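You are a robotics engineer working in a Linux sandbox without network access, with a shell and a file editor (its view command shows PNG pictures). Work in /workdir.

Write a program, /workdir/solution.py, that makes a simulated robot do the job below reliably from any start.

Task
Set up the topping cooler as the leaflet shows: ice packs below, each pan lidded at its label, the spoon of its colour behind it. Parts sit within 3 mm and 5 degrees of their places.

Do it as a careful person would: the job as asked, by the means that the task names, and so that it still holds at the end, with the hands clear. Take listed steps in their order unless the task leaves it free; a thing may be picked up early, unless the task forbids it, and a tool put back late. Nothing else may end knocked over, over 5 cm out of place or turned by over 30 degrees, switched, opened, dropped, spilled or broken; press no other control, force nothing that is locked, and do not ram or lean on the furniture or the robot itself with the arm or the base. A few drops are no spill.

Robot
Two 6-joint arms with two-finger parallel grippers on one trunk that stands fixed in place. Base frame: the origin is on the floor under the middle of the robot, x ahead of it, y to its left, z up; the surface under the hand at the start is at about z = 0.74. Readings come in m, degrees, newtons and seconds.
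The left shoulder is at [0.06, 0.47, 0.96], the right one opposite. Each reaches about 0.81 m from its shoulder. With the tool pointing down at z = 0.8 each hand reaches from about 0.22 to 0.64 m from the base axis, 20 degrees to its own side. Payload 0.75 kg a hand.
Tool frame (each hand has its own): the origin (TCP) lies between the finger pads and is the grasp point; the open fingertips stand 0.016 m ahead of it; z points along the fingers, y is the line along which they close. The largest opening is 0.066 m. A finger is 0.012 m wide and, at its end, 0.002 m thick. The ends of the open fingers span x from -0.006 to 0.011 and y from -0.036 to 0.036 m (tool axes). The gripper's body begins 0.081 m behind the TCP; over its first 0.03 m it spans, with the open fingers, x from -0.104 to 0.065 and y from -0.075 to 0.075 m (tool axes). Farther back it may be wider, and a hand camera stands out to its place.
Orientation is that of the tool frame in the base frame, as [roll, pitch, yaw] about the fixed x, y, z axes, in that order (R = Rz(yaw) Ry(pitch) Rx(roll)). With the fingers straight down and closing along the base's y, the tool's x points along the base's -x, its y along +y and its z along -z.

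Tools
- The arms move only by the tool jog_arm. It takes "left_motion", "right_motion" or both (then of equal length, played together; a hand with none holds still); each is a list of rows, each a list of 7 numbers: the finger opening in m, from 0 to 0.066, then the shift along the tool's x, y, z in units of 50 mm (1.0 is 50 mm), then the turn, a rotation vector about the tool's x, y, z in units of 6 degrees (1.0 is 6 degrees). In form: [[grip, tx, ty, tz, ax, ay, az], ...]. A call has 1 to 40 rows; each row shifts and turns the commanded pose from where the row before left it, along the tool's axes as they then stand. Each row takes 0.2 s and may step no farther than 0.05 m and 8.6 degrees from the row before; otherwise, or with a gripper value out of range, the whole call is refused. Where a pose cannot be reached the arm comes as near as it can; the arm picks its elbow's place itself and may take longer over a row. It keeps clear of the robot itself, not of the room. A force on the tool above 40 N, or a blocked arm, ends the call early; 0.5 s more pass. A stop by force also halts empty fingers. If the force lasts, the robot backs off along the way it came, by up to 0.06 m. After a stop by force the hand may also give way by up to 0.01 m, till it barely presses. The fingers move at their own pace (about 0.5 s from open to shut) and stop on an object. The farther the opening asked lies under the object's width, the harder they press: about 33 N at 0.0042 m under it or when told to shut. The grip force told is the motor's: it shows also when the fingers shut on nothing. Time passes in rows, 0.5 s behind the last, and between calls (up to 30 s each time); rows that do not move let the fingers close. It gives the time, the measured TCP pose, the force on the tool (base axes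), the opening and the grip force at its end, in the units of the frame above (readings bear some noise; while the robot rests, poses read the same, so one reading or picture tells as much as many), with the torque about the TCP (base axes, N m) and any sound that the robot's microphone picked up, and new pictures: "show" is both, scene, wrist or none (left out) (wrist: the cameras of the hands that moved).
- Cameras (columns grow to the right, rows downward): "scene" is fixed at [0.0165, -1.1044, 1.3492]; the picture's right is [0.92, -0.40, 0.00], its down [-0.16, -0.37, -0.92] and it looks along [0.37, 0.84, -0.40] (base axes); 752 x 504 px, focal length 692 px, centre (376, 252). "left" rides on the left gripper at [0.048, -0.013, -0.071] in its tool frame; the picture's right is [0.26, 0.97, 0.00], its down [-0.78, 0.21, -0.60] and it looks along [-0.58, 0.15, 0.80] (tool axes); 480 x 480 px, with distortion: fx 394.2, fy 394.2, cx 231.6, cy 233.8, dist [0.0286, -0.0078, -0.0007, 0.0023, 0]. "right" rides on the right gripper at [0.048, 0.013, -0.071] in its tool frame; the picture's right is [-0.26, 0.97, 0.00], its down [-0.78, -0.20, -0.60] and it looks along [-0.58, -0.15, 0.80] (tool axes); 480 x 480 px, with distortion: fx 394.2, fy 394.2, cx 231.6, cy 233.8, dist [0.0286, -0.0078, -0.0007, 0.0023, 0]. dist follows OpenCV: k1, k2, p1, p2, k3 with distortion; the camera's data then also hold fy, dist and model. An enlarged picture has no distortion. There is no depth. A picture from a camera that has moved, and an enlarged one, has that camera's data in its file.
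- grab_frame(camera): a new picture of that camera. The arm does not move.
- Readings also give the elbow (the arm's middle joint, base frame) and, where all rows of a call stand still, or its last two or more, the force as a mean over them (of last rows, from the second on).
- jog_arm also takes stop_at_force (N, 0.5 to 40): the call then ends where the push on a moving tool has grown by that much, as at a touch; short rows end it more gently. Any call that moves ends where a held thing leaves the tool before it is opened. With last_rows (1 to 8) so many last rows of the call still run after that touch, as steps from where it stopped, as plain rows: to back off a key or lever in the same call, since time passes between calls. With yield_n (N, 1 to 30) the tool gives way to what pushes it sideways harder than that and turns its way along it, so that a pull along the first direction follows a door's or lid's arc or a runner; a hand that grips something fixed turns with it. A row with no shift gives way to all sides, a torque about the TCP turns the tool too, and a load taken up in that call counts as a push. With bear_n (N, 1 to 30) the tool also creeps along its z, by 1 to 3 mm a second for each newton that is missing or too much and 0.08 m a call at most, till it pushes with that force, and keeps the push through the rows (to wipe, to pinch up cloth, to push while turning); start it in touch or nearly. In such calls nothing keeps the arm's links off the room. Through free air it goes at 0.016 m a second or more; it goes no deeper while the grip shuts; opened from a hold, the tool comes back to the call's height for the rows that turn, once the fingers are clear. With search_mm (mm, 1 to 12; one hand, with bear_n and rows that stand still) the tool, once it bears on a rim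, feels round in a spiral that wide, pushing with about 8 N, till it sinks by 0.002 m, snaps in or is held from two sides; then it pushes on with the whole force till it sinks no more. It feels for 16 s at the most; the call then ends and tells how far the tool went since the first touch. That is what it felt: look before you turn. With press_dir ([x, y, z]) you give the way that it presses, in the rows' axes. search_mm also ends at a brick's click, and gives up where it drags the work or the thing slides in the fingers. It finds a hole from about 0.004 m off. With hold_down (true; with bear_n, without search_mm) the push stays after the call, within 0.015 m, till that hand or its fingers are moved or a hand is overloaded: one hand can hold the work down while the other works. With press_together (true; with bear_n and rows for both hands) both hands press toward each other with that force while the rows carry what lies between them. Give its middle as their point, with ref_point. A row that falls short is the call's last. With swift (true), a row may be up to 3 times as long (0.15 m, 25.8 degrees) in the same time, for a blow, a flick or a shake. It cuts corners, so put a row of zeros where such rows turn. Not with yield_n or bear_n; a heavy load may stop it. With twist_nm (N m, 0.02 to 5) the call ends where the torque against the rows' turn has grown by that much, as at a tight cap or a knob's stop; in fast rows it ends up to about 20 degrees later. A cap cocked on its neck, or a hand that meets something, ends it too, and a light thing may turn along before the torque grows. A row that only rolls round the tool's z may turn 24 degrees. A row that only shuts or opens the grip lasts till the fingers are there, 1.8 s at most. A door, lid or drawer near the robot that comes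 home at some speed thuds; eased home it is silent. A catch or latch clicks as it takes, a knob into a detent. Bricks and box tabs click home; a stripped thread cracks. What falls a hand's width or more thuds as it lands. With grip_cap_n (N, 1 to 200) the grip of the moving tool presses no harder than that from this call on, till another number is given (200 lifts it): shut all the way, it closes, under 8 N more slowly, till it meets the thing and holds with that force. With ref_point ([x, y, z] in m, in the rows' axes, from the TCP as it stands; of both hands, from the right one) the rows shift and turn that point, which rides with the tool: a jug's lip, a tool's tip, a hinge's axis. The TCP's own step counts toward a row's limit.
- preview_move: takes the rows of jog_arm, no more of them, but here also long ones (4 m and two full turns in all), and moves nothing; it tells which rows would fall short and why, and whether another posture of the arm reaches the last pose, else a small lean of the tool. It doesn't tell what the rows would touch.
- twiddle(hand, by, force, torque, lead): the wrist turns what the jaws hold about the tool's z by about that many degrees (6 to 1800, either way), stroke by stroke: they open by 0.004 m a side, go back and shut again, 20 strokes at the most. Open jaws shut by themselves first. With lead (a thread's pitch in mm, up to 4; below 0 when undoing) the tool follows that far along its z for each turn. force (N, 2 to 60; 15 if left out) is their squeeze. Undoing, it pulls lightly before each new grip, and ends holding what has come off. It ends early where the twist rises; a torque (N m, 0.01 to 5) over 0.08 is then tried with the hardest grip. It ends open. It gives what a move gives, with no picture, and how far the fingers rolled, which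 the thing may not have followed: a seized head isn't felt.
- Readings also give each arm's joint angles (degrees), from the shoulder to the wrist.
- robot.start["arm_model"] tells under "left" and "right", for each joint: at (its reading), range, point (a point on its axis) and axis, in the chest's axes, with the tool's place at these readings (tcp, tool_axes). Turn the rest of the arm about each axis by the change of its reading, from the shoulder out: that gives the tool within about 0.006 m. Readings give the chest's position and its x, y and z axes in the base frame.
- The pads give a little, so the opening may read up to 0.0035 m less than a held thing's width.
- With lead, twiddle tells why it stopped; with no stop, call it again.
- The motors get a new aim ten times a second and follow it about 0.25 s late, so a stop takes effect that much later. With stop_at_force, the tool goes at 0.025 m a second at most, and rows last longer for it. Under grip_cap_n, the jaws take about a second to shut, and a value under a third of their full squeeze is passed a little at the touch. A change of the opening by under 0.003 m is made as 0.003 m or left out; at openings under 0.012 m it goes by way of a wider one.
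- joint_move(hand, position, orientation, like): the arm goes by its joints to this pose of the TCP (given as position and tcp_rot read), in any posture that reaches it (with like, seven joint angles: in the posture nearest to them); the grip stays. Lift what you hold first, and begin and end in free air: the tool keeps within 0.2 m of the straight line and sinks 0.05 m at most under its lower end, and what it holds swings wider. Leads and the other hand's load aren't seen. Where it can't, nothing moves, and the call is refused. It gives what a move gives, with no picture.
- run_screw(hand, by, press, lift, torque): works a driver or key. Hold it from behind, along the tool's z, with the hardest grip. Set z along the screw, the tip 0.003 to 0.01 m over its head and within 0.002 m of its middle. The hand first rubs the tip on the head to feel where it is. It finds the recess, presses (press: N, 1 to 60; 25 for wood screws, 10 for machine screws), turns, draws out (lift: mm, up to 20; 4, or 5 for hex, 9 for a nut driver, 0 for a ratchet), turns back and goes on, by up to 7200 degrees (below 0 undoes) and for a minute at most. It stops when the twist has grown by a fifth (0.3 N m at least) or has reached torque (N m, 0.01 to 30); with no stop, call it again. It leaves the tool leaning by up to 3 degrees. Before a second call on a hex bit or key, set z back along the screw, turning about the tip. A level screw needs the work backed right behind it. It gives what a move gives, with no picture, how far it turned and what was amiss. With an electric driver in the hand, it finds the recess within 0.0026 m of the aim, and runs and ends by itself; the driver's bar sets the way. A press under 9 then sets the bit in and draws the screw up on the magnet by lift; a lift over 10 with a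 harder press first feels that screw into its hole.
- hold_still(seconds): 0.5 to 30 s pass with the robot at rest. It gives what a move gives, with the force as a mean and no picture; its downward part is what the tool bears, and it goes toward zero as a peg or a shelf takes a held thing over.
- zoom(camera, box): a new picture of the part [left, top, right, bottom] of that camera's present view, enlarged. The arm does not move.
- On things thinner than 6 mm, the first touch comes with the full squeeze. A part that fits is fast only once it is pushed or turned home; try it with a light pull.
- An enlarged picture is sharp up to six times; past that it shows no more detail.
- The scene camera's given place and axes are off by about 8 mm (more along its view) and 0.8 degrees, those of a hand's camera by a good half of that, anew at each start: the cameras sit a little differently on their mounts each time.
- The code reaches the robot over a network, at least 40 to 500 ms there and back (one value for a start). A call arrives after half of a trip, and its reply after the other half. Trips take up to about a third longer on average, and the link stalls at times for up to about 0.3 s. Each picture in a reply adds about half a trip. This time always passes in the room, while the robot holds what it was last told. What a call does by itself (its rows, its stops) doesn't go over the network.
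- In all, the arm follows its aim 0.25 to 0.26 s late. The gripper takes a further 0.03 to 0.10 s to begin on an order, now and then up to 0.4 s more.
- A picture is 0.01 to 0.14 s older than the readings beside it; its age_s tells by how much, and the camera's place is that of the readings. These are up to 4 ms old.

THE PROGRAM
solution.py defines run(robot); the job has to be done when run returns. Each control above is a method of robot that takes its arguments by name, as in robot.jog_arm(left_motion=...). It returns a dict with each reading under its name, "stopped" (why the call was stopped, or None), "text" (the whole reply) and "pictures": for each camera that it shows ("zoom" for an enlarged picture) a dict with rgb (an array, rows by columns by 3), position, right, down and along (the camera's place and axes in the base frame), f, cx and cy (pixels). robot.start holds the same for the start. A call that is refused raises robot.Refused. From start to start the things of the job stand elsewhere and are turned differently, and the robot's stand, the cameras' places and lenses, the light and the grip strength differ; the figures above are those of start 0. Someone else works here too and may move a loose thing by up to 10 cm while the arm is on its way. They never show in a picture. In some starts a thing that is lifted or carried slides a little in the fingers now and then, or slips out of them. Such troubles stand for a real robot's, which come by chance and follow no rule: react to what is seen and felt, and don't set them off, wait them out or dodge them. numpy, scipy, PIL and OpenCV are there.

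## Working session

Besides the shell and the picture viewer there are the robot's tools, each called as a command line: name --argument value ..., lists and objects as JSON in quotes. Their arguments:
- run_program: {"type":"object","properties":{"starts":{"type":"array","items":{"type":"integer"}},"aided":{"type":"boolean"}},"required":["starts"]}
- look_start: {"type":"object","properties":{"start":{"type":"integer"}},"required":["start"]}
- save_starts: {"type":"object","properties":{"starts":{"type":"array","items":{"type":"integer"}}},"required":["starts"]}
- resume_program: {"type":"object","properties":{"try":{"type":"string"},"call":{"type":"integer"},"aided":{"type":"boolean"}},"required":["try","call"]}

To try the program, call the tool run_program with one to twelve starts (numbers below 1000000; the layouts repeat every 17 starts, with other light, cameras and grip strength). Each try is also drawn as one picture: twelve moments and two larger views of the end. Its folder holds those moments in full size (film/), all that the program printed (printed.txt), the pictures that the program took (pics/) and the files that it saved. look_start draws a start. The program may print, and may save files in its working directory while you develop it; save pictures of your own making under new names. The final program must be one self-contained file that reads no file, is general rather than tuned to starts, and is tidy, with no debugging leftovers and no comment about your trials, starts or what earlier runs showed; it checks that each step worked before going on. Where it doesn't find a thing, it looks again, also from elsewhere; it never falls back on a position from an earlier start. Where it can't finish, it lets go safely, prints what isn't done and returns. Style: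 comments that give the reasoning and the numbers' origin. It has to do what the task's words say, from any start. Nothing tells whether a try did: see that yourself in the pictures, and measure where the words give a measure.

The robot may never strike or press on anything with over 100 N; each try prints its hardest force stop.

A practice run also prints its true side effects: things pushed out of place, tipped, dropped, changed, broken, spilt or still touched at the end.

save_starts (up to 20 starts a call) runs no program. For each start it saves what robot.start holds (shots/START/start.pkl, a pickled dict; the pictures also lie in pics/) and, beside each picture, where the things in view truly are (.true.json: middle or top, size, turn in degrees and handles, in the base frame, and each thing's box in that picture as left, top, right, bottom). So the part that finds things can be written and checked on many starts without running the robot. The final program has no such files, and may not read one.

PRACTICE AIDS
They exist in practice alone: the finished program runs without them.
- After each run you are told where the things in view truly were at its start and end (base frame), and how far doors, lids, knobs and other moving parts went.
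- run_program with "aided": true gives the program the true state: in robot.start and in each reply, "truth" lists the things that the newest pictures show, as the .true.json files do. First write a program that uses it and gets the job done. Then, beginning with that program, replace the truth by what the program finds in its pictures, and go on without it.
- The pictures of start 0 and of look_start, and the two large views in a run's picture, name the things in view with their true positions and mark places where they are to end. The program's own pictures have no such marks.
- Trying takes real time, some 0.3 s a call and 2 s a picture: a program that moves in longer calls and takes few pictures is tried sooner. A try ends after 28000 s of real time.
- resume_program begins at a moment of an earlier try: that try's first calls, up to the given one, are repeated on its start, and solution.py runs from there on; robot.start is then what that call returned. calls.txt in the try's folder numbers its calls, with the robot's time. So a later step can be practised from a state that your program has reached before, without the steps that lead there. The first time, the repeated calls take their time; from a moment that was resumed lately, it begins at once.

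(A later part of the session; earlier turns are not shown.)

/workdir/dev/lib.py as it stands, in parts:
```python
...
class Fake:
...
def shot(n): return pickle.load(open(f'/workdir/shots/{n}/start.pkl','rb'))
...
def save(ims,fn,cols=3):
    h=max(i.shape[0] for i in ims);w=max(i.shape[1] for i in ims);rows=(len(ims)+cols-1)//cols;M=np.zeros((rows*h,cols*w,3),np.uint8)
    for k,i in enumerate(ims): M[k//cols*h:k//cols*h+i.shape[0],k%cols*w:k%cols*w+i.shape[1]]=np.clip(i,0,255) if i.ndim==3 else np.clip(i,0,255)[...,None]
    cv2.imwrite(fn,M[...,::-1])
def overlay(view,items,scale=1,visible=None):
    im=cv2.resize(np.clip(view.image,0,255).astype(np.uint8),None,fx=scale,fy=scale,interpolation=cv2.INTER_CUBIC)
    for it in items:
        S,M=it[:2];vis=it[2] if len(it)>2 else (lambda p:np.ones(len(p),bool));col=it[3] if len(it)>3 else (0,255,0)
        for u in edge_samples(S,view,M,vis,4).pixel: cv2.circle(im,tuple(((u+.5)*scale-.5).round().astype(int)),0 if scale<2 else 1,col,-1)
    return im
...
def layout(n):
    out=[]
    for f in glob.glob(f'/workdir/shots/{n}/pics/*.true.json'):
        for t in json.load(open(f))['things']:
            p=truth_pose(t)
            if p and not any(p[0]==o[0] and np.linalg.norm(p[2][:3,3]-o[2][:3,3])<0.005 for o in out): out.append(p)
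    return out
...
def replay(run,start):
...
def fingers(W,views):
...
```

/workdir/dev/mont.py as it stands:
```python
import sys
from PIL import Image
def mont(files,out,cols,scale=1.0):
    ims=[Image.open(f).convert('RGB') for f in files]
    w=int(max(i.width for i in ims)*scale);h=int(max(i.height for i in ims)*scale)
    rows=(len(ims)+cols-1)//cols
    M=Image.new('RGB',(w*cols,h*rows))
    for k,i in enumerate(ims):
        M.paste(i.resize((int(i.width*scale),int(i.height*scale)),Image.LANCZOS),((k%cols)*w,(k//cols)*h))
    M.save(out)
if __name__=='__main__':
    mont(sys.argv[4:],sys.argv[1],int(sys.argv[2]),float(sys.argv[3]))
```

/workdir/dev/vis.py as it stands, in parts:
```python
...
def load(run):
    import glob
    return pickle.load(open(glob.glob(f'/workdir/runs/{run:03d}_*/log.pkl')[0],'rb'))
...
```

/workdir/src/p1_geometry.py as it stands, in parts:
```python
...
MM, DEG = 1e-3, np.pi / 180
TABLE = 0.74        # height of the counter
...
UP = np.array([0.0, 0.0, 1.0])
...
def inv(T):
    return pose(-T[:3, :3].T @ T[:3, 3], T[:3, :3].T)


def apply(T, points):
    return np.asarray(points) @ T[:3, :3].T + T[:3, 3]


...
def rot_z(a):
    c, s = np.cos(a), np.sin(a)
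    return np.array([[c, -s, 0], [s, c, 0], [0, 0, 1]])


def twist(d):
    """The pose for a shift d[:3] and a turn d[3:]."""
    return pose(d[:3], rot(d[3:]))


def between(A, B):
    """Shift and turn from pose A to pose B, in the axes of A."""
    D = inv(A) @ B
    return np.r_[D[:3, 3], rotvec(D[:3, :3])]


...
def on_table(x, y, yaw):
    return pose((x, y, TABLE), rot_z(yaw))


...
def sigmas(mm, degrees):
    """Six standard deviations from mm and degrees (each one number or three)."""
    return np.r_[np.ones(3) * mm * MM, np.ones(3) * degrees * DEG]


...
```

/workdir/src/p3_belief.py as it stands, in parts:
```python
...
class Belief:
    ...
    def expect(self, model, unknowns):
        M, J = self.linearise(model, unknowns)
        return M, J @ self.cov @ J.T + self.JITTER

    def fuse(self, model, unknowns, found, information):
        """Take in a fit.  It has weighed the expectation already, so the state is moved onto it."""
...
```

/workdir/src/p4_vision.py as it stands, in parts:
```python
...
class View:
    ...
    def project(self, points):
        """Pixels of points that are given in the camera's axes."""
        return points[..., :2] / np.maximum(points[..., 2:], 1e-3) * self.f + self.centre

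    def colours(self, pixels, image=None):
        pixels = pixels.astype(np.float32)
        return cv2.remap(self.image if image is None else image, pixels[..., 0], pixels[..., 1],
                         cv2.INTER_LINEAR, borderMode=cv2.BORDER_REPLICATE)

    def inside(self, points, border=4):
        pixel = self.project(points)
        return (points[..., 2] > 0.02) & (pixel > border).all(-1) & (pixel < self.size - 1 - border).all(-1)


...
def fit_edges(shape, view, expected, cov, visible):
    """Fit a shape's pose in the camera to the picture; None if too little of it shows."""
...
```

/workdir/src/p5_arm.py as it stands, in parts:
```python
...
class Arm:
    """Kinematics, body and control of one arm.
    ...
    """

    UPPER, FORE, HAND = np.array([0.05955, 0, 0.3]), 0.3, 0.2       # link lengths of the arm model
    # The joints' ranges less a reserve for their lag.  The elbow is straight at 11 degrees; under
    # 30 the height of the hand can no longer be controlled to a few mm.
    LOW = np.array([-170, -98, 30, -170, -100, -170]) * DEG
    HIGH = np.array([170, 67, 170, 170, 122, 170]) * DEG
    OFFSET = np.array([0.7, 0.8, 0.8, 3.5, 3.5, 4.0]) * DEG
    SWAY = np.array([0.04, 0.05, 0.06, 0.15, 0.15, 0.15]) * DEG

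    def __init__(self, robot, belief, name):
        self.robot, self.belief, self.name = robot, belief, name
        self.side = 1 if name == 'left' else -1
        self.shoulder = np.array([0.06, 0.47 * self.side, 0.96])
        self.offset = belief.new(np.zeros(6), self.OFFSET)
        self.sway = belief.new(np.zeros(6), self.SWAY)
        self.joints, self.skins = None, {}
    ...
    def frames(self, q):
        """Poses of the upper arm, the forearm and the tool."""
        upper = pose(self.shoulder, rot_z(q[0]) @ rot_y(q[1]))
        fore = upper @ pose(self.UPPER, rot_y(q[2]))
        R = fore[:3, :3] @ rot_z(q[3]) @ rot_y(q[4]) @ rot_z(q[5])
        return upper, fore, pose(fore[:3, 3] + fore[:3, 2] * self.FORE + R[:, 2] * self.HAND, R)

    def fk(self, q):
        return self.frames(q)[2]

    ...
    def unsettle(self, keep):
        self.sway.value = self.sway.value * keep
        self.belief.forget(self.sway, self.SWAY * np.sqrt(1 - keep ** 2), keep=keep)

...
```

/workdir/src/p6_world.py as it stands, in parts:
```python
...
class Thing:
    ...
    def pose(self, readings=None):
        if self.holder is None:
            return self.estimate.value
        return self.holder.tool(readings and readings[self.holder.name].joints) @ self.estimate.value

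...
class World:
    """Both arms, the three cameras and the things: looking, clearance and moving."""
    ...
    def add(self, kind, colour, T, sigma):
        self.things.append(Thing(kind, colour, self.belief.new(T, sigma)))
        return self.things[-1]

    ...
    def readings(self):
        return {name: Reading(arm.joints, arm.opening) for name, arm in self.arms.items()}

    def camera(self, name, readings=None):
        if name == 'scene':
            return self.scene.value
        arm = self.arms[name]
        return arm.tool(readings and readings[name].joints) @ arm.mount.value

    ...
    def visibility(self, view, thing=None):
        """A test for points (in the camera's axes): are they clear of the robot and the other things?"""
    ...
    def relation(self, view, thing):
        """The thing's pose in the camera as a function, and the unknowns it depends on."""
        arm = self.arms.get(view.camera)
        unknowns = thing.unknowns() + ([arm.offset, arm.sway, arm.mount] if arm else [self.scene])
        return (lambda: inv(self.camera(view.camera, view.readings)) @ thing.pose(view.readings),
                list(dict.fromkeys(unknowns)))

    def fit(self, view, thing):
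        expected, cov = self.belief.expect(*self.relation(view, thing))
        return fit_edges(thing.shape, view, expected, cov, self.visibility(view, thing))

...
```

```bash
cd /workdir && cat > dev/t11.py <<'E'
from lib import *
D=[]
for s in (0,3,12):
    W,views=replay(10,s);fingers(W,views)
    mounts={n:(a.mount.value.copy(),W.belief.cov[np.ix_(a.mount.index,a.mount.index)].copy()) for n,a in W.arms.items()}
    T=[T for k,c,T in layout(s) if k=='cooler'][0]
    c=W.add('cooler',None,T,sigmas(np.array([20,20,.5]),np.array([.02,.02,4])));obs=[]
    for p in range(2):
      for v in views[::-1]:
        if v.camera=='scene': continue
        for a in W.arms.values(): a.unsettle(0)
        M,cov=W.belief.expect(*W.relation(v,c));f=W.fit(v,c)
        if f is None or f.count<100: continue
        if p==0: W.belief.fuse(*W.relation(v,c),f.pose,f.information)
        else:
            f=fit_edges(c.shape,v,f.pose,np.diag(sigmas(0.3,0.05)**2),W.visibility(v,c))
            M=f.pose
            for _ in range(2):
                import lib
                sv=lib.search_edges;lib.search_edges=lambda S,v,M,c,vis:(M,0)
                f=fit_edges(c.shape,v,f.pose,np.diag(sigmas(10,3)**2),W.visibility(v,c));lib.search_edges=sv
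            obs.append((v.camera,v.readings[v.camera].joints,f.pose,f.information,v.call))
    D.append((s,T,mounts,obs,{n:a.offset.value for n,a in W.arms.items()}))
pickle.dump(D,open('cal.pkl','wb'))
E
cat > dev/t12.py <<'E'
from lib import *
from scipy.optimize import least_squares
D=pickle.load(open('cal.pkl','rb'))
W=World(Fake(shot(0)))
def torques(a,q):
    up,fo,tool=a.frames(q);wr=tool[:3,3]-0.2*tool[:3,2]
    com=tool[:3,3]-0.12*tool[:3,2]
    R4=fo[:3,:3]@rot_z(q[3])
    ax=[(UP,a.shoulder),(up[:3,1],a.shoulder),(fo[:3,1],fo[:3,3]),(fo[:3,2],wr),(R4[:,1],wr),(tool[:3,2],wr)]
    ms=[(0.8,(a.shoulder+fo[:3,3])/2,2),(0.45,(fo[:3,3]+wr)/2,3),(0.8,com,6)]
    return np.array([sum(np.cross(p-o,[0,0,-9.81*m])@z for m,p,n in ms if j<n) for j,(z,o) in enumerate(ax)])
def run(opts,verbose=False):
    names={};pri=[]
    def P(n,sig):
        sig=np.atleast_1d(sig);names[n]=np.arange(len(pri),len(pri)+len(sig));pri.extend(sig)
    for s,T,mounts,obs,off in D:
        P((s,'c'),np.r_[.02,.02,.0001,1e-4,1e-4,.05] if 'truth' not in opts else np.r_[.0004,.0004,.0001,1e-4,1e-4,1e-4])
        for n in mounts:
            P((s,n,'o'),Arm.OFFSET*1.5);P((s,n,'m'),np.ones(6))
            if 'base' in opts: P((s,n,'b'),sigmas(3,.3))
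            if 'len' in opts: P((s,n,'l'),np.ones(4)*.002)
            if 'f' in opts: P((s,n,'f'),.01)
            if 'gain' in opts: P((s,n,'g'),np.ones(6)*.01)
            if 'sagi' in opts: P((s,n,'sag'),np.array([1e-6,.2,.3,2,2,1e-6])*DEG)
            if 'plai' in opts: P((s,n,'pla'),np.array([1e-6,1e-6,1e-6,1,1,1e-6])*DEG)
    if 'sag' in opts: P('sag',np.array([1e-6,1,1,3,3,1e-6])*DEG)
    if 'play' in opts: P('play',np.array([1e-6,1e-6,1e-6,1,1,1e-6])*DEG)
    if 'glen' in opts: P('l',np.ones(4)*.005)
    if 'scale' in opts: P('scale',.01)
    pri=np.array(pri);tq={}
    def res(x,detail=False):
        g=lambda n,d=0:x[names[n]]*pri[names[n]] if n in names else d
        out=[x];det=[]
        for s,T,mounts,obs,off in D:
            C=T@twist(g((s,'c')))
            for n,q,M,I,call in obs:
                a=W.arms[n]
                if (s,call) not in tq: tq[s,call]=torques(a,q+off[n]),np.linalg.cholesky(np.linalg.inv(np.linalg.inv(I)+np.diag(sigmas(.15,.04)**2))).T
                t,L=tq[s,call]
                l=g((s,n,'l'),np.zeros(4))+g('l');a.UPPER=Arm.UPPER+(l[0],0,l[1]);a.FORE=.3+l[2];a.HAND=.2+l[3]
                F=a.fk(q*(1+g((s,n,'g')))+g((s,n,'o'))+t*(g('sag')+g((s,n,'sag')))+np.tanh(t/.08)*(g('play')+g((s,n,'pla'))))
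                B=pose(a.shoulder)@twist(g((s,n,'b'),np.zeros(6)))@pose(-a.shoulder)
                E=inv(B@F@mounts[n][0]@twist(np.linalg.cholesky(mounts[n][1])@g((s,n,'m'))))@C
                E[2,3]*=1+np.sum(g((s,n,'f')));E[:3,3]*=1+np.sum(g('scale'))
                X=inv(M)@E;d=np.array([*X[:3,3],(X[2,1]-X[1,2])/2,(X[0,2]-X[2,0])/2,(X[1,0]-X[0,1])/2]);out.append(L@d);det.append(d/sigmas(1,1))
        return (np.array(det),g) if detail else np.concatenate(out)
    x=np.zeros(len(pri))
    for s,T,mounts,obs,off in D:
        for n in off: x[names[s,n,'o']]=off[n]/pri[names[s,n,'o']]
    for it in range(3):
        r=res(x);J=np.array([(res(x+1e-4*e)-r)/1e-4 for e in np.eye(len(x))]).T;x=x-np.linalg.lstsq(J,r,rcond=None)[0]
    r=res(x);det,g=res(x,True)
    print(opts,'chi2 %.0f (prior %.0f) n %d evidence %.0f'%(r@r,x@x,len(r)-len(x),r@r+np.linalg.slogdet(J.T@J)[1]),'rms',np.sqrt((det**2).mean(0)))
    print('    cooler',[np.r_[g((s,'c'))[:2]/MM,g((s,'c'))[5]/DEG].round(2) for s,*_ in D],*[(k,g(k)/(DEG if k in('sag','play') else MM)) for k in names if isinstance(k,str)])
    if verbose:
        for k in names:
            if not isinstance(k,str) and k[-1] not in('c','m'): print('    ',k,g(k)/(sigmas(1,1) if k[-1]=='b' else MM if k[-1] in 'lf' else DEG))
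for o in sys.argv[1:]: run(o.split(','),'v' in o.split(','))
E
cd dev; python t11.py; time python t12.py none sag play base len f gain glen scale
```

```text
['none'] chi2 618 (prior 91) n 306 evidence 1171 rms [0.396 0.273 0.433 0.262 0.254 0.147]
    cooler [array([2.72, 7.74, 0.96]), array([ 5.15, -5.93, -0.7 ]), array([ 6.06, -1.62, -0.33])]
['sag'] chi2 608 (prior 88) n 306 evidence 1196 rms [0.405 0.276 0.442 0.262 0.256 0.144]
    cooler [array([2.59, 7.72, 0.96]), array([ 5.02, -5.92, -0.7 ]), array([ 5.92, -1.54, -0.32])] ('sag', array([-0.   ,  0.013,  0.022, -0.021, -0.088,  0.   ]))
['play'] chi2 617 (prior 92) n 306 evidence 1190 rms [0.396 0.273 0.433 0.262 0.254 0.146]
    cooler [array([2.69, 7.74, 0.96]), array([ 5.11, -5.94, -0.71]), array([ 6.04, -1.63, -0.33])] ('play', array([-0.   , -0.   , -0.   ,  0.007,  0.003,  0.   ]))
['base'] chi2 375 (prior 87) n 306 evidence 991 rms [0.316 0.261 0.38  0.165 0.198 0.106]
    cooler [array([1.24, 6.7 , 0.88]), array([ 4.7 , -5.1 , -0.63]), array([ 4.88, -1.57, -0.29])]
['len'] chi2 480 (prior 60) n 306 evidence 1093 rms [0.35  0.323 0.401 0.228 0.237 0.123]
    cooler [array([1.72, 6.17, 0.86]), array([ 5.32, -7.1 , -0.77]), array([ 5.58, -3.7 , -0.44])]
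['f'] chi2 606 (prior 87) n 306 evidence 1188 rms [0.403 0.277 0.43  0.265 0.254 0.145]
    cooler [array([2.39, 7.62, 0.96]), array([ 5.13, -5.97, -0.71]), array([ 5.85, -1.76, -0.33])]
['gain'] chi2 512 (prior 84) n 306 evidence 1259 rms [0.359 0.282 0.407 0.254 0.244 0.126]
    cooler [array([1.66, 5.98, 0.87]), array([ 6.01, -4.98, -0.65]), array([ 6.24, -2.27, -0.35])]
['glen'] chi2 533 (prior 65) n 306 evidence 1109 rms [0.369 0.311 0.422 0.234 0.241 0.136]
    cooler [array([2.33, 7.71, 0.96]), array([ 4.88, -5.78, -0.69]), array([ 5.72, -1.52, -0.31])] ('l', array([-0.057, -0.497, -0.403,  0.967]))
['scale'] chi2 615 (prior 89) n 306 evidence 1174 rms [0.409 0.272 0.436 0.266 0.259 0.146]
    cooler [array([2.57, 7.73, 0.96]), array([ 4.98, -5.97, -0.71]), array([ 5.92, -1.65, -0.33])] ('scale', array([0.669]))
real	0m25.297s
user	0m24.452s
sys	0m0.182s
```

```bash
cd /workdir/dev && python - <<'E'
s=open('t12.py').read()
s=s.replace("        for n in mounts:\n","        if 'common' in opts: P((s,'all','b'),sigmas(6,1))\n        for n in mounts:\n",1)
s=s.replace("B=pose(a.shoulder)@","B=pose((0,0,.96))@twist(g((s,'all','b'),np.zeros(6)))@pose((0,0,-.96))@pose(a.shoulder)@")
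s=s.replace("            if 'len' in opts","            if 'skew' in opts: P((s,n,'k'),np.ones(8)*.2*DEG)\n            if 'len' in opts")
open('t12.py','w').write(s)
E
time python t12.py common,truth,v common,truth,glen common,truth,base,v common,truth,len,v  common,truth,sag,play,scale common,truth,f common,truth,gain; grep -h chest ../runs/009_start0/printed.txt | head -4; python - <<'E'
from lib import *
for n in (0,3,12,5,7):
    s=shot(n);print([ (k,s[k]) for k in s if 'chest' in k], s['arm_model']['left'] if n==0 else '')
E
```

```text
['common', 'truth', 'v'] chi2 488 (prior 84) n 306 evidence 1073 rms [0.373 0.253 0.417 0.19  0.202 0.129]
    cooler [array([ 0.02, -0.01,  0.  ]), array([ 0.02,  0.01, -0.  ]), array([ 0.02,  0.01, -0.  ])]
     (0, 'all', 'b') [-3.675  1.727 -0.384 -0.139  0.296 -0.977]
     (0, 'left', 'o') [ 1.802 -0.637 -0.025 -2.142  2.107 -2.972]
     (0, 'right', 'o') [-0.175 -0.373 -0.159  2.835 -2.539 -1.558]
     (3, 'all', 'b') [-4.331 -1.359 -2.796 -0.053 -0.24   0.715]
     (3, 'left', 'o') [ 0.003  0.085 -0.331 -1.517 -1.997  3.621]
     (3, 'right', 'o') [-0.978 -0.07  -0.024  0.871  0.678  0.774]
     (12, 'all', 'b') [-5.344 -1.246 -1.334 -0.151 -0.043  0.311]
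     (12, 'left', 'o') [ 0.557 -0.088 -0.372 -1.895 -1.195 -3.771]
     (12, 'right', 'o') [-0.846 -0.421  0.459  1.533 -1.228  0.213]
['common', 'truth', 'glen'] chi2 399 (prior 70) n 306 evidence 1007 rms [0.356 0.289 0.439 0.157 0.202 0.11 ]
    cooler [array([ 0.01, -0.01,  0.  ]), array([ 0.02,  0.01, -0.  ]), array([ 0.02,  0.  , -0.  ])] ('l', array([-0.661, -0.449, -0.768,  0.7  ]))
['common', 'truth', 'base', 'v'] chi2 371 (prior 84) n 306 evidence 994 rms [0.316 0.264 0.379 0.165 0.196 0.106]
    cooler [array([ 0.01, -0.01,  0.  ]), array([ 0.02,  0.01, -0.  ]), array([ 0.02,  0.  , -0.  ])]
     (0, 'all', 'b') [-2.091  1.432 -1.062 -0.125  0.077 -0.845]
     (0, 'left', 'o') [ 1.323 -0.46  -0.056 -2.173  2.091 -3.144]
     (0, 'left', 'b') [ 0.821  2.624 -1.061 -0.184  0.024  0.108]
     (0, 'right', 'o') [-0.118  0.176 -0.305  2.858 -2.585 -1.426]
     (0, 'right', 'b') [-1.349 -2.273  0.796  0.325 -0.019 -0.01 ]
     (3, 'all', 'b') [-3.556 -1.251 -2.791  0.066 -0.284  0.606]
     (3, 'left', 'o') [ 0.059 -0.105 -0.297 -1.512 -1.996  3.596]
     (3, 'left', 'b') [-1.144  0.518 -0.685 -0.063  0.22   0.005]
     (3, 'right', 'o') [-0.752  0.329 -0.108  0.883  0.662  0.814]
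     (3, 'right', 'b') [ 0.249 -0.822 -0.008  0.125 -0.253 -0.061]
     (12, 'all', 'b') [-3.837 -0.999 -1.626 -0.06  -0.104  0.274]
     (12, 'left', 'o') [ 0.399 -0.181 -0.361 -1.902 -1.203 -3.887]
     (12, 'left', 'b') [-0.759  1.38  -0.412 -0.088  0.159  0.033]
     (12, 'right', 'o') [-0.626 -0.147  0.429  1.545 -1.253  0.323]
     (12, 'right', 'b') [-0.202 -1.625  0.007  0.117 -0.173 -0.051]
['common', 'truth', 'len', 'v'] chi2 349 (prior 62) n 306 evidence 993 rms [0.325 0.28  0.402 0.154 0.197 0.101]
    cooler [array([ 0.01, -0.01,  0.  ]), array([ 0.02,  0.  , -0.  ]), array([ 0.02,  0.  , -0.  ])]
     (0, 'all', 'b') [-2.166  2.086 -0.573 -0.169  0.326 -0.918]
     (0, 'left', 'o') [ 1.665 -0.613 -0.078 -2.145  2.055 -3.017]
     (0, 'left', 'l') [-0.267  0.086 -1.021  0.547]
     (0, 'right', 'o') [-0.153 -0.408 -0.18   2.851 -2.639 -1.494]
     (0, 'right', 'l') [-0.251 -0.658 -2.022  1.457]
     (3, 'all', 'b') [-3.722 -0.907 -2.541 -0.077 -0.201  0.761]
     (3, 'left', 'o') [-0.077  0.024 -0.3   -1.514 -2.006  3.602]
     (3, 'left', 'l') [ 0.153 -0.092 -0.027  0.375]
     (3, 'right', 'o') [-1.003 -0.104 -0.061  0.875  0.621  0.772]
     (3, 'right', 'l') [-0.256 -1.174 -0.777  0.504]
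     (12, 'all', 'b') [-4.391 -0.276 -0.823 -0.165 -0.015  0.407]
     (12, 'left', 'o') [ 0.377 -0.182 -0.34  -1.898 -1.205 -3.832]
     (12, 'left', 'l') [-0.033 -0.585  0.558  1.046]
     (12, 'right', 'o') [-0.898 -0.368  0.386  1.533 -1.317  0.258]
     (12, 'right', 'l') [-0.632 -1.165 -1.562  0.43 ]
['common', 'truth', 'sag', 'play', 'scale'] chi2 413 (prior 59) n 306 evidence 1056 rms [0.382 0.278 0.418 0.179 0.2   0.119]
    cooler [array([ 0.01, -0.01,  0.  ]), array([ 0.02,  0.  , -0.  ]), array([ 0.02,  0.  , -0.  ])] ('sag', array([-0.   ,  0.026, -0.193, -0.348, -0.18 , -0.   ])) ('play', array([ 0.   , -0.   ,  0.   ,  0.031,  0.046,  0.   ])) ('scale', array([2.305]))
['common', 'truth', 'f'] chi2 472 (prior 78) n 306 evidence 1086 rms [0.386 0.257 0.407 0.192 0.202 0.128]
    cooler [array([ 0.01, -0.01,  0.  ]), array([ 0.02,  0.01, -0.  ]), array([ 0.02,  0.01, -0.  ])]
['common', 'truth', 'gain'] chi2 358 (prior 71) n 306 evidence 1134 rms [0.317 0.293 0.402 0.167 0.2   0.1  ]
    cooler [array([ 0.01, -0.01,  0.  ]), array([ 0.02,  0.01, -0.  ]), array([ 0.02,  0.01, -0.  ])]
[('chest position', [-0.0, 0.0002, 0.9601]), ('chest axes', [[1.0, 0.0, 0.0], [0.0, 1.0, 0.0], [0.0, 0.0, 1.0]])] {'at': [-34.44, 4.01, 0.0, 103.49, -0.08, 74.16, -34.25], 'range': [[-175.0, 175.0], [-104.0, 70.0], [0.0, 0.0], [2.0, 178.0], [-175.0, 175.0], [-105.0, 126.0], [-175.0, 175.0]], 'point': [[0.06, 0.47, -0.0481], [0.06, 0.47, 0.0], [0.06, 0.47, 0.0], [0.1263, 0.5155, 0.2951], [0.2836, 0.6233, 0.235], [0.3623, 0.6773, 0.2049], [0.3597, 0.6757, 0.1002]], 'axis': [[0.0, 0.0, -1.0], [-0.5656, 0.8247, 0.0], [0.0, 0.0, 0.0], [-0.5656, 0.8247, 0.0], [-0.7865, -0.5394, 0.3007], [-0.5652, 0.8249, 0.0013], [0.0247, 0.0153, 0.9996]], 'slides': [False, False, False, False, False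, False, False], 'tcp': [0.3574, 0.6742, 0.0052], 'tool_axes': [[-0.9997, -0.0036, 0.024], [-0.004, 0.9999, -0.0152], [-0.0239, -0.0153, -0.9996]]}
[('chest position', [0.0, 0.0001, 0.96]), ('chest axes', [[1.0, 0.0, 0.0], [0.0, 1.0, 0.0], [0.0, 0.0, 1.0]])] 
[('chest position', [-0.0, 0.0001, 0.9601]), ('chest axes', [[1.0, 0.0, 0.0], [0.0, 1.0, 0.0], [0.0, 0.0, 1.0]])] 
[('chest position', [-0.0001, -0.0001, 0.9599]), ('chest axes', [[1.0, 0.0, 0.0], [0.0, 1.0, 0.0], [0.0, 0.0, 1.0]])] 
[('chest position', [0.0, 0.0, 0.9599]), ('chest axes', [[1.0, 0.0, 0.0], [0.0, 1.0, 0.0], [0.0, 0.0, 1.0]])] 
real	0m26.130s
user	0m25.840s
sys	0m0.162s
```

```bash
cd /workdir && sed -i 's/SWAY = np.array(\[0.04, 0.05, 0.06, 0.15, 0.15, 0.15\])/SWAY = np.array([0.06, 0.08, 0.1, 0.17, 0.17, 0.17])/' src/p5_arm.py && cat >> dev/lib.py <<'E'
def calibrated(run,s,n=None):
    W,views=replay(run,s);fingers(W,views)
    T=[T for k,c,T in layout(s%17) if k=='cooler'][0]
    c=W.add('cooler',None,T,sigmas(np.array([20,20,1.2]),np.array([.15,.15,4])))
    for v in views[::-1]:
        for a in W.arms.values(): a.unsettle(0)
        f=W.fit(v,c)
        if f and f.support>.25 and f.count>100: W.belief.fuse(*W.relation(v,c),f.pose,f.information)
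    for a in W.arms.values(): a.unsettle(0)
    W.fix=c.pose()@inv(T)
    return W,views
E
cat > dev/t13.py <<'E'
from lib import *
import collections
st=collections.defaultdict(list);sup=collections.defaultdict(list)
for s in (0,3,12):
    W,views=calibrated(10,s);ims=[];rng=np.random.default_rng(s)
    L=layout(s)
    if not any(k=='stand' for k,_,_ in L):
        T=[T for k,c,T in L if (k,c)==('spoon','red')][0];y=np.arctan2(T[1,0],T[0,0]);L.append(('stand',None,on_table(T[0,3],T[1,3],y)@pose((0.0017,0,0))))
    for k,c,T in L:
        if k!='cooler': t=W.add(k,c,W.fix@T,sigmas(np.array([2,2,1]),np.array([.2,.2,1]) if k!='spoon' else 2));t.T0=W.fix@T
    for v in views:
        items=[]
        for t in W.things[1:]:
            M,cov=W.belief.expect(*W.relation(v,t));vis=W.visibility(v,t)
            f=W.fit(v,t)
            if f is None: continue
            d=between(M,f.pose);sup[t.kind].append((f.support,f.count,*(d/sigmas(1,1)),v.camera=='scene'))
            items.append((t.shape,f.pose,vis))
        if len(ims)<9: ims.append(overlay(v,items,2 if v.camera!='scene' else 1))
    save([ims[i] for i in (2,3,7,8)],f'm{s}.png',2)
for k,v in sup.items():
    v=np.array(v)
    for sc in (0,1):
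        w=v[(v[:,-1]==sc)&(v[:,1]>=20)]
        if len(w): print(k,sc,len(w),'support',np.percentile(w[:,0],[0,10,50,90]),'count',np.median(w[:,1]),'mean',w[:,2:8].mean(0),'sd',w[:,2:8].std(0))
E
cd dev; python t13.py
```

```text
frame 0 32 support [0.679 0.752 0.802 0.852] count 118.5 mean [ 0.185 -0.505  0.582 -0.024 -0.019  0.056] sd [0.905 0.896 0.768 0.14  0.067 0.301]
frame 1 2 support [0.756 0.759 0.77  0.781] count 60.5 mean [ 1.016  0.622 -0.051 -0.017 -0.009 -0.021] sd [0.21  0.748 0.228 0.022 0.016 0.099]
pan 0 63 support [0.311 0.448 0.624 0.82 ] count 54.0 mean [ 0.23  -0.007 -0.231  0.024 -0.024 -0.049] sd [1.29  0.877 0.732 0.068 0.09  0.253]
pan 1 9 support [0.581 0.617 0.687 0.709] count 59.0 mean [ 0.028  0.284 -0.275  0.035 -0.003  0.024] sd [0.883 0.509 0.75  0.057 0.042 0.18 ]
lid 0 57 support [0.431 0.529 0.647 0.803] count 30.0 mean [ 0.323 -0.052 -0.705  0.006  0.049 -0.07 ] sd [0.968 0.684 0.74  0.062 0.092 0.238]
lid 1 9 support [0.571 0.61  0.774 0.82 ] count 29.0 mean [ 0.415 -0.085 -0.465 -0.022  0.056  0.138] sd [0.541 0.512 0.245 0.03  0.042 0.161]
ice pack 0 39 support [0.385 0.469 0.645 0.773] count 28.0 mean [-0.475  0.548 -0.574  0.005  0.004 -0.035] sd [1.202 0.755 0.689 0.044 0.078 0.28 ]
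stand 0 17 support [0.635 0.669 0.727 0.777] count 36.0 mean [ 0.073 -0.437 -0.254 -0.025 -0.057 -0.027] sd [0.514 0.958 0.693 0.076 0.052 0.19 ]
stand 1 1 support [0.653 0.653 0.653 0.653] count 29.0 mean [-0.57  -0.008  0.018 -0.006 -0.008  0.013] sd [0. 0. 0. 0. 0. 0.]
```

View /workdir/dev/m12.png

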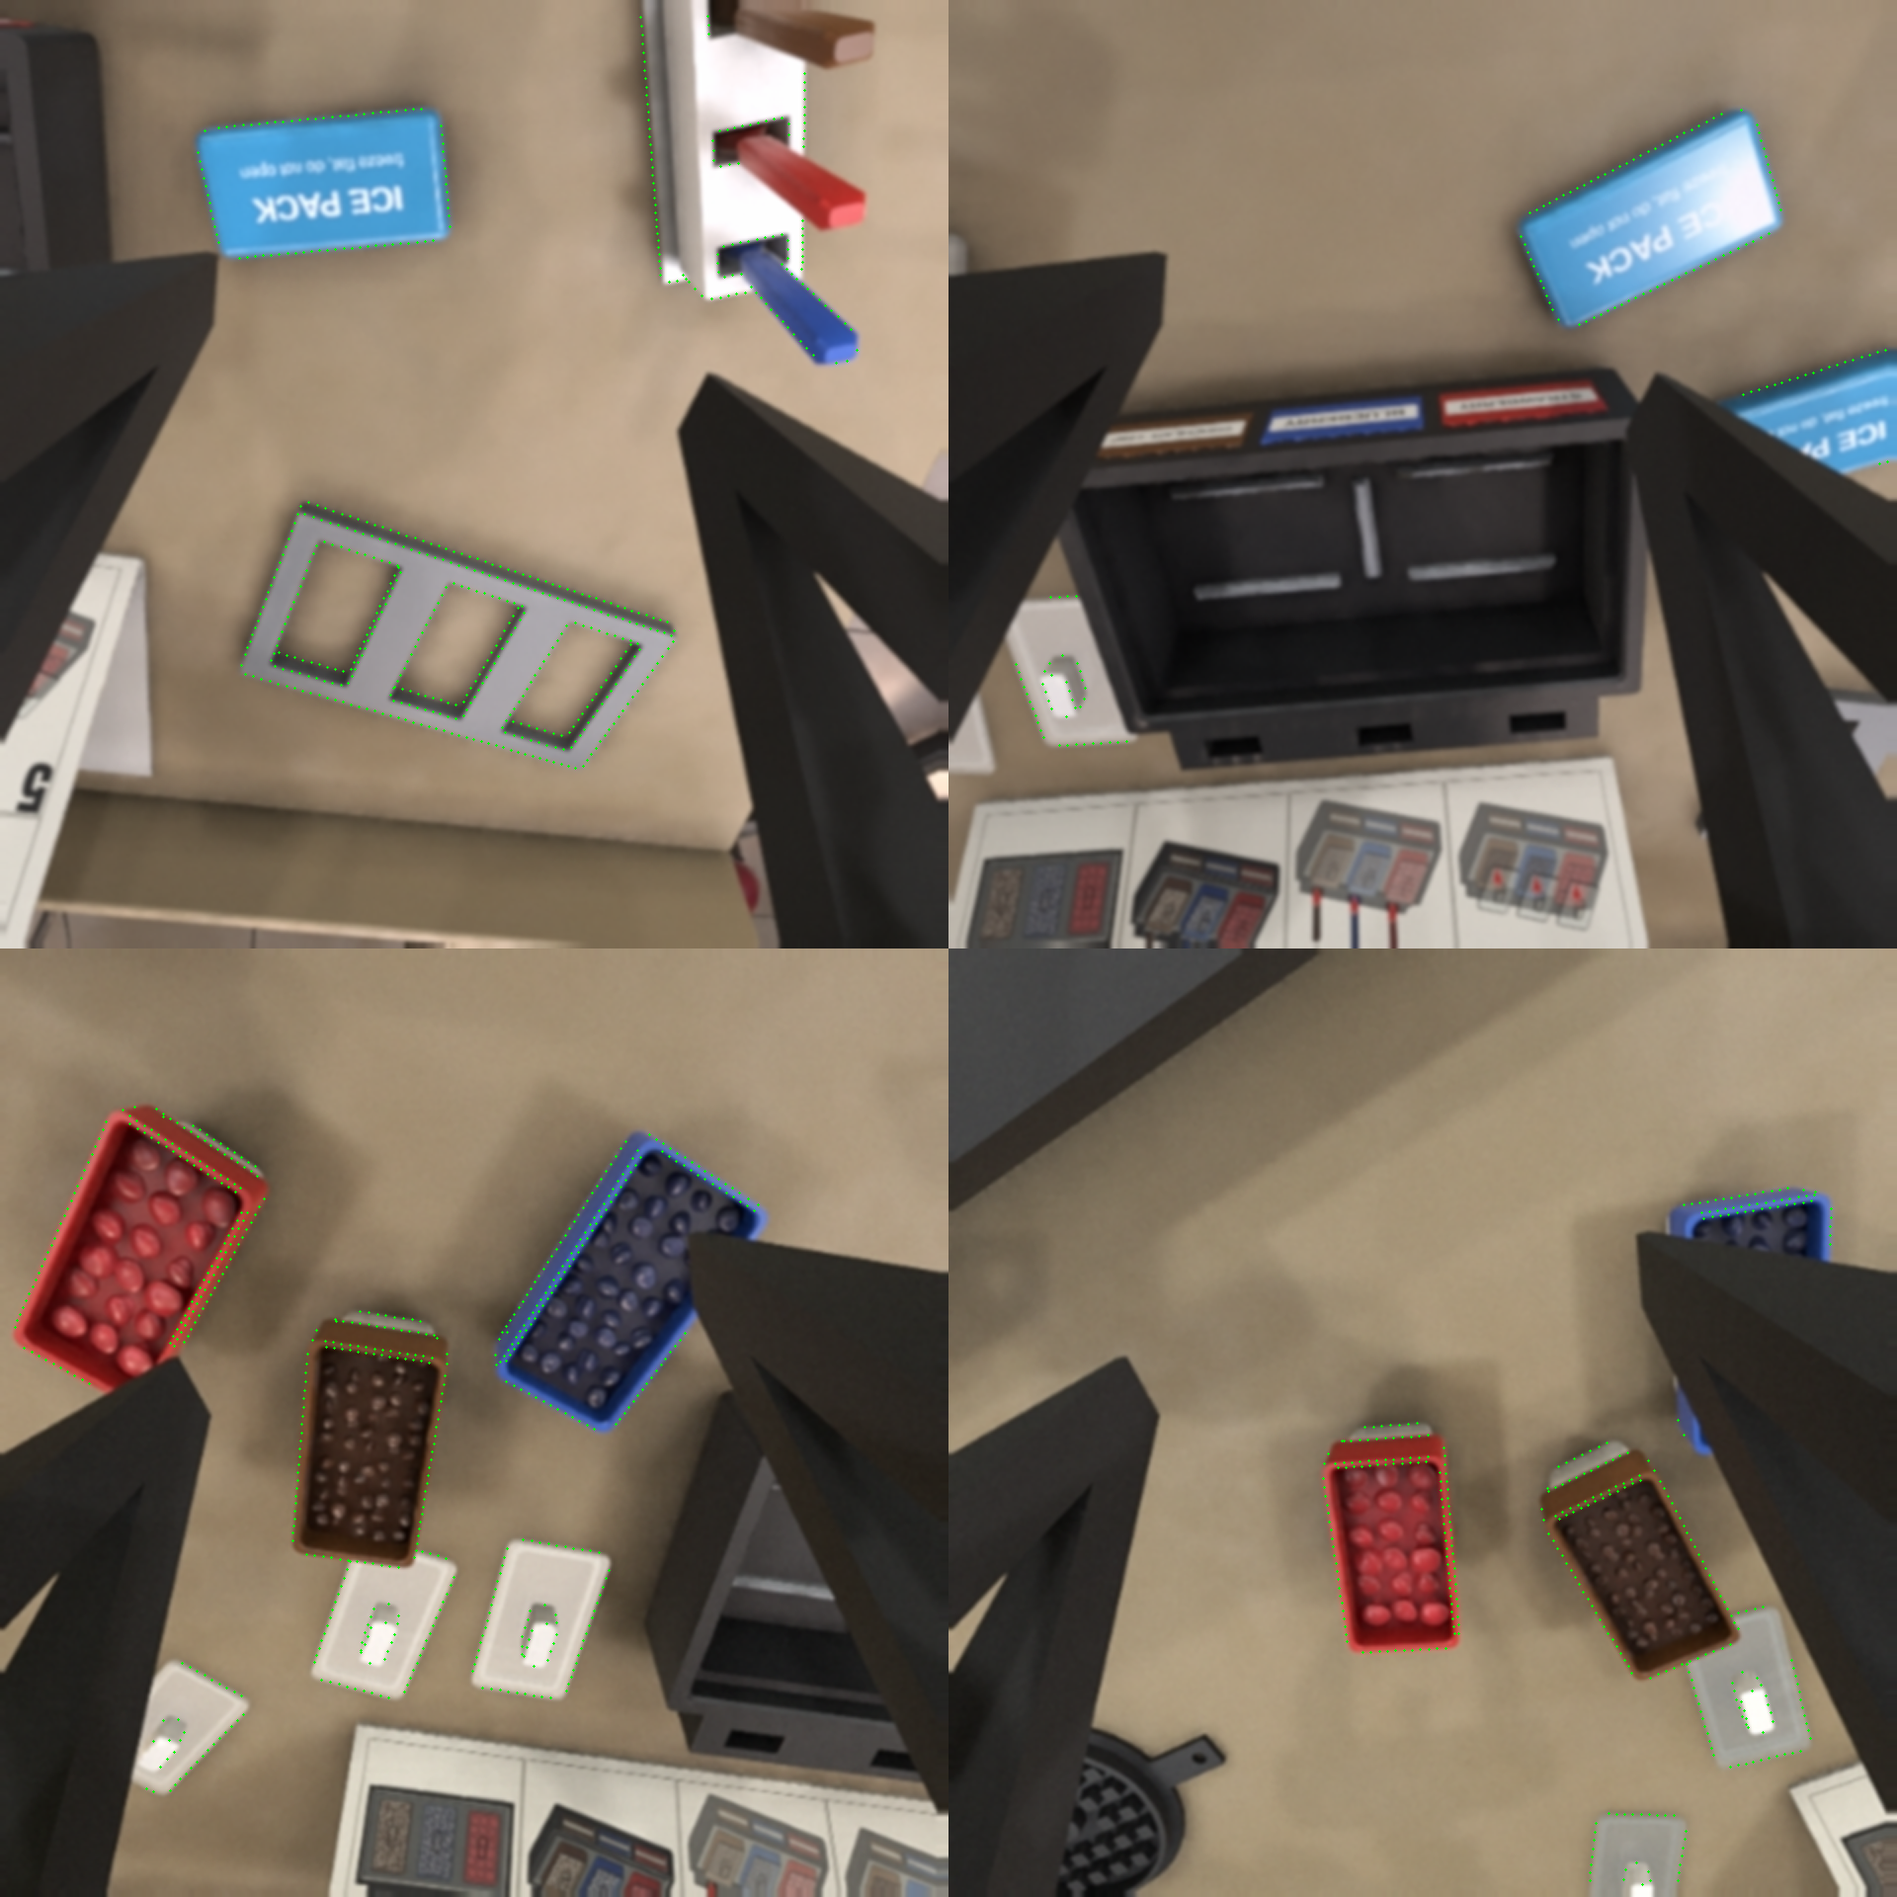

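```bash
cd /workdir && cat > dev/t14.py <<'E'
from lib import *
import collections
st=collections.defaultdict(list)
TOP={'ice pack':(48,22,20),'frame':None,'pan':(53,27,60),'lid':(52,26,10),'stand':(58,18,50),'cooler':(70,120,72)}
for s in (0,3,12):
    W,views=calibrated(10,s);L=layout(s)
    for k,c,T in L:
        if k!='cooler': W.add(k,c,W.fix@T,sigmas(1,1))
    for v in views:
        back=inv(W.camera(v.camera,v.readings))
        g=np.stack(np.meshgrid(np.arange(.26,.85,.01),np.arange(-.5,.55,.01),[TABLE]),-1).reshape(-1,3);g=g[(g[:,0]<.68)|(abs(g[:,1]+.03)>.33)];p=apply(back,g);p=p[v.inside(p)];p=p[W.visibility(v)(p)]
        if len(p)<30: continue
        col=v.colours(v.project(p)[None])[0];tab=np.median(col,0);st['tab'+v.camera+str(s)].append(tab)
        def add(n,col):
            l=np.log((col+8)/(tab+8));st[n].append(np.c_[l.mean(1),l[:,0]-l[:,2],l[:,0]-l[:,1]])
        add('table',col)
        for t in W.things:
            u=np.random.uniform(-1,1,(200,2))
            if t.kind=='frame': P=np.c_[39.5*np.sign(u[:,0])+u[:,0]*10,u[:,1]*60,np.full(200,12)]
            elif t.kind=='spoon': P=np.c_[u[:,0]*0,u[:,0]*2,100+u[:,1]*25]
            else: h=TOP[t.kind];P=np.c_[u*h[:2],np.full(200,h[2])]
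            p=apply(back@t.pose(),P*MM);p=p[v.inside(p)]
            if len(p): p=p[W.visibility(v,t)(p)]
            if len(p): add(t.name,v.colours(v.project(p)[None])[0])
for k,v in st.items():
    if k.startswith('tab') and k!='table': print(k,np.min(v,0),np.max(v,0))
    else: v=np.concatenate(v);print(f'{k:12s}',*[np.percentile(v[:,i],[3,20,50,80,97]).round(2) for i in range(3)])
E
cd dev; python t14.py; python mont.py m1.png 6 0.5 ../shots/*/pics/000_right.png
```

```text
tabscene0 [210.761 197.37  165.196] [210.761 197.37  165.196]
table        [-0.5  -0.11  0.    0.06  0.17] [-0.09 -0.02 -0.    0.02  0.05] [-0.03 -0.01  0.    0.01  0.02]
cooler       [-1.87 -1.57 -1.01 -0.61 -0.26] [-0.34 -0.31 -0.29 -0.26 -0.2 ] [-0.14 -0.11 -0.1  -0.09 -0.05]
ice pack     [-0.08  0.01  0.13  0.31  0.51] [-1.33 -1.2  -0.99 -0.69 -0.43] [-0.88 -0.77 -0.61 -0.38 -0.21]
frame        [-0.02  0.04  0.09  0.17  0.28] [-0.34 -0.32 -0.29 -0.28 -0.26] [-0.13 -0.12 -0.11 -0.1  -0.09]
red pan      [-1.53 -1.27 -0.73 -0.43 -0.17] [0.29 0.47 0.67 1.15 1.34] [0.45 0.68 0.88 1.3  1.46]
lid          [-0.06  0.05  0.23  0.35  0.53] [-0.32 -0.29 -0.25 -0.2  -0.16] [-0.12 -0.11 -0.1  -0.08 -0.06]
blue pan     [-1.59 -1.23 -0.98 -0.64 -0.27] [-1.61 -1.28 -0.7  -0.55 -0.44] [-0.71 -0.48 -0.17 -0.13 -0.1 ]
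brown pan    [-1.6  -1.33 -1.01 -0.75 -0.38] [-0.08  0.02  0.16  0.52  0.72] [0.05 0.1  0.18 0.31 0.36]
brown spoon  [-0.96 -0.9  -0.79 -0.7  -0.3 ] [0.2  0.4  0.5  0.55 0.59] [0.18 0.25 0.27 0.29 0.31]
stand        [-0.9   0.02  0.39  0.5   0.53] [-0.36 -0.25 -0.23 -0.2   0.05] [-0.12 -0.08 -0.07 -0.05  0.1 ]
tableft0 [136.852 133.338 106.435] [157.101 152.383 125.644]
red spoon    [-0.94 -0.85 -0.77 -0.61 -0.35] [0.45 0.87 0.98 1.03 1.09] [0.6  0.95 1.05 1.1  1.15]
blue spoon   [-0.78 -0.71 -0.63 -0.53 -0.43] [-1.33 -1.29 -1.22 -1.12 -0.92] [-0.53 -0.5  -0.46 -0.41 -0.27]
tabright0 [157.557 147.895 119.277] [186.334 171.437 141.034]
tabscene3 [161.426 143.164 108.664] [161.426 143.164 108.664]
tableft3 [135.562 119.324  90.656] [166.478 148.202 114.909]
tabright3 [142.841 128.77  100.216] [176.751 161.958 125.692]
tabscene12 [186.67  157.924 125.527] [186.67  157.924 125.527]
tableft12 [129.605 113.13   94.148] [169.523 152.511 129.345]
tabright12 [147.951 128.304 102.565] [185.117 165.085 137.97 ]
```

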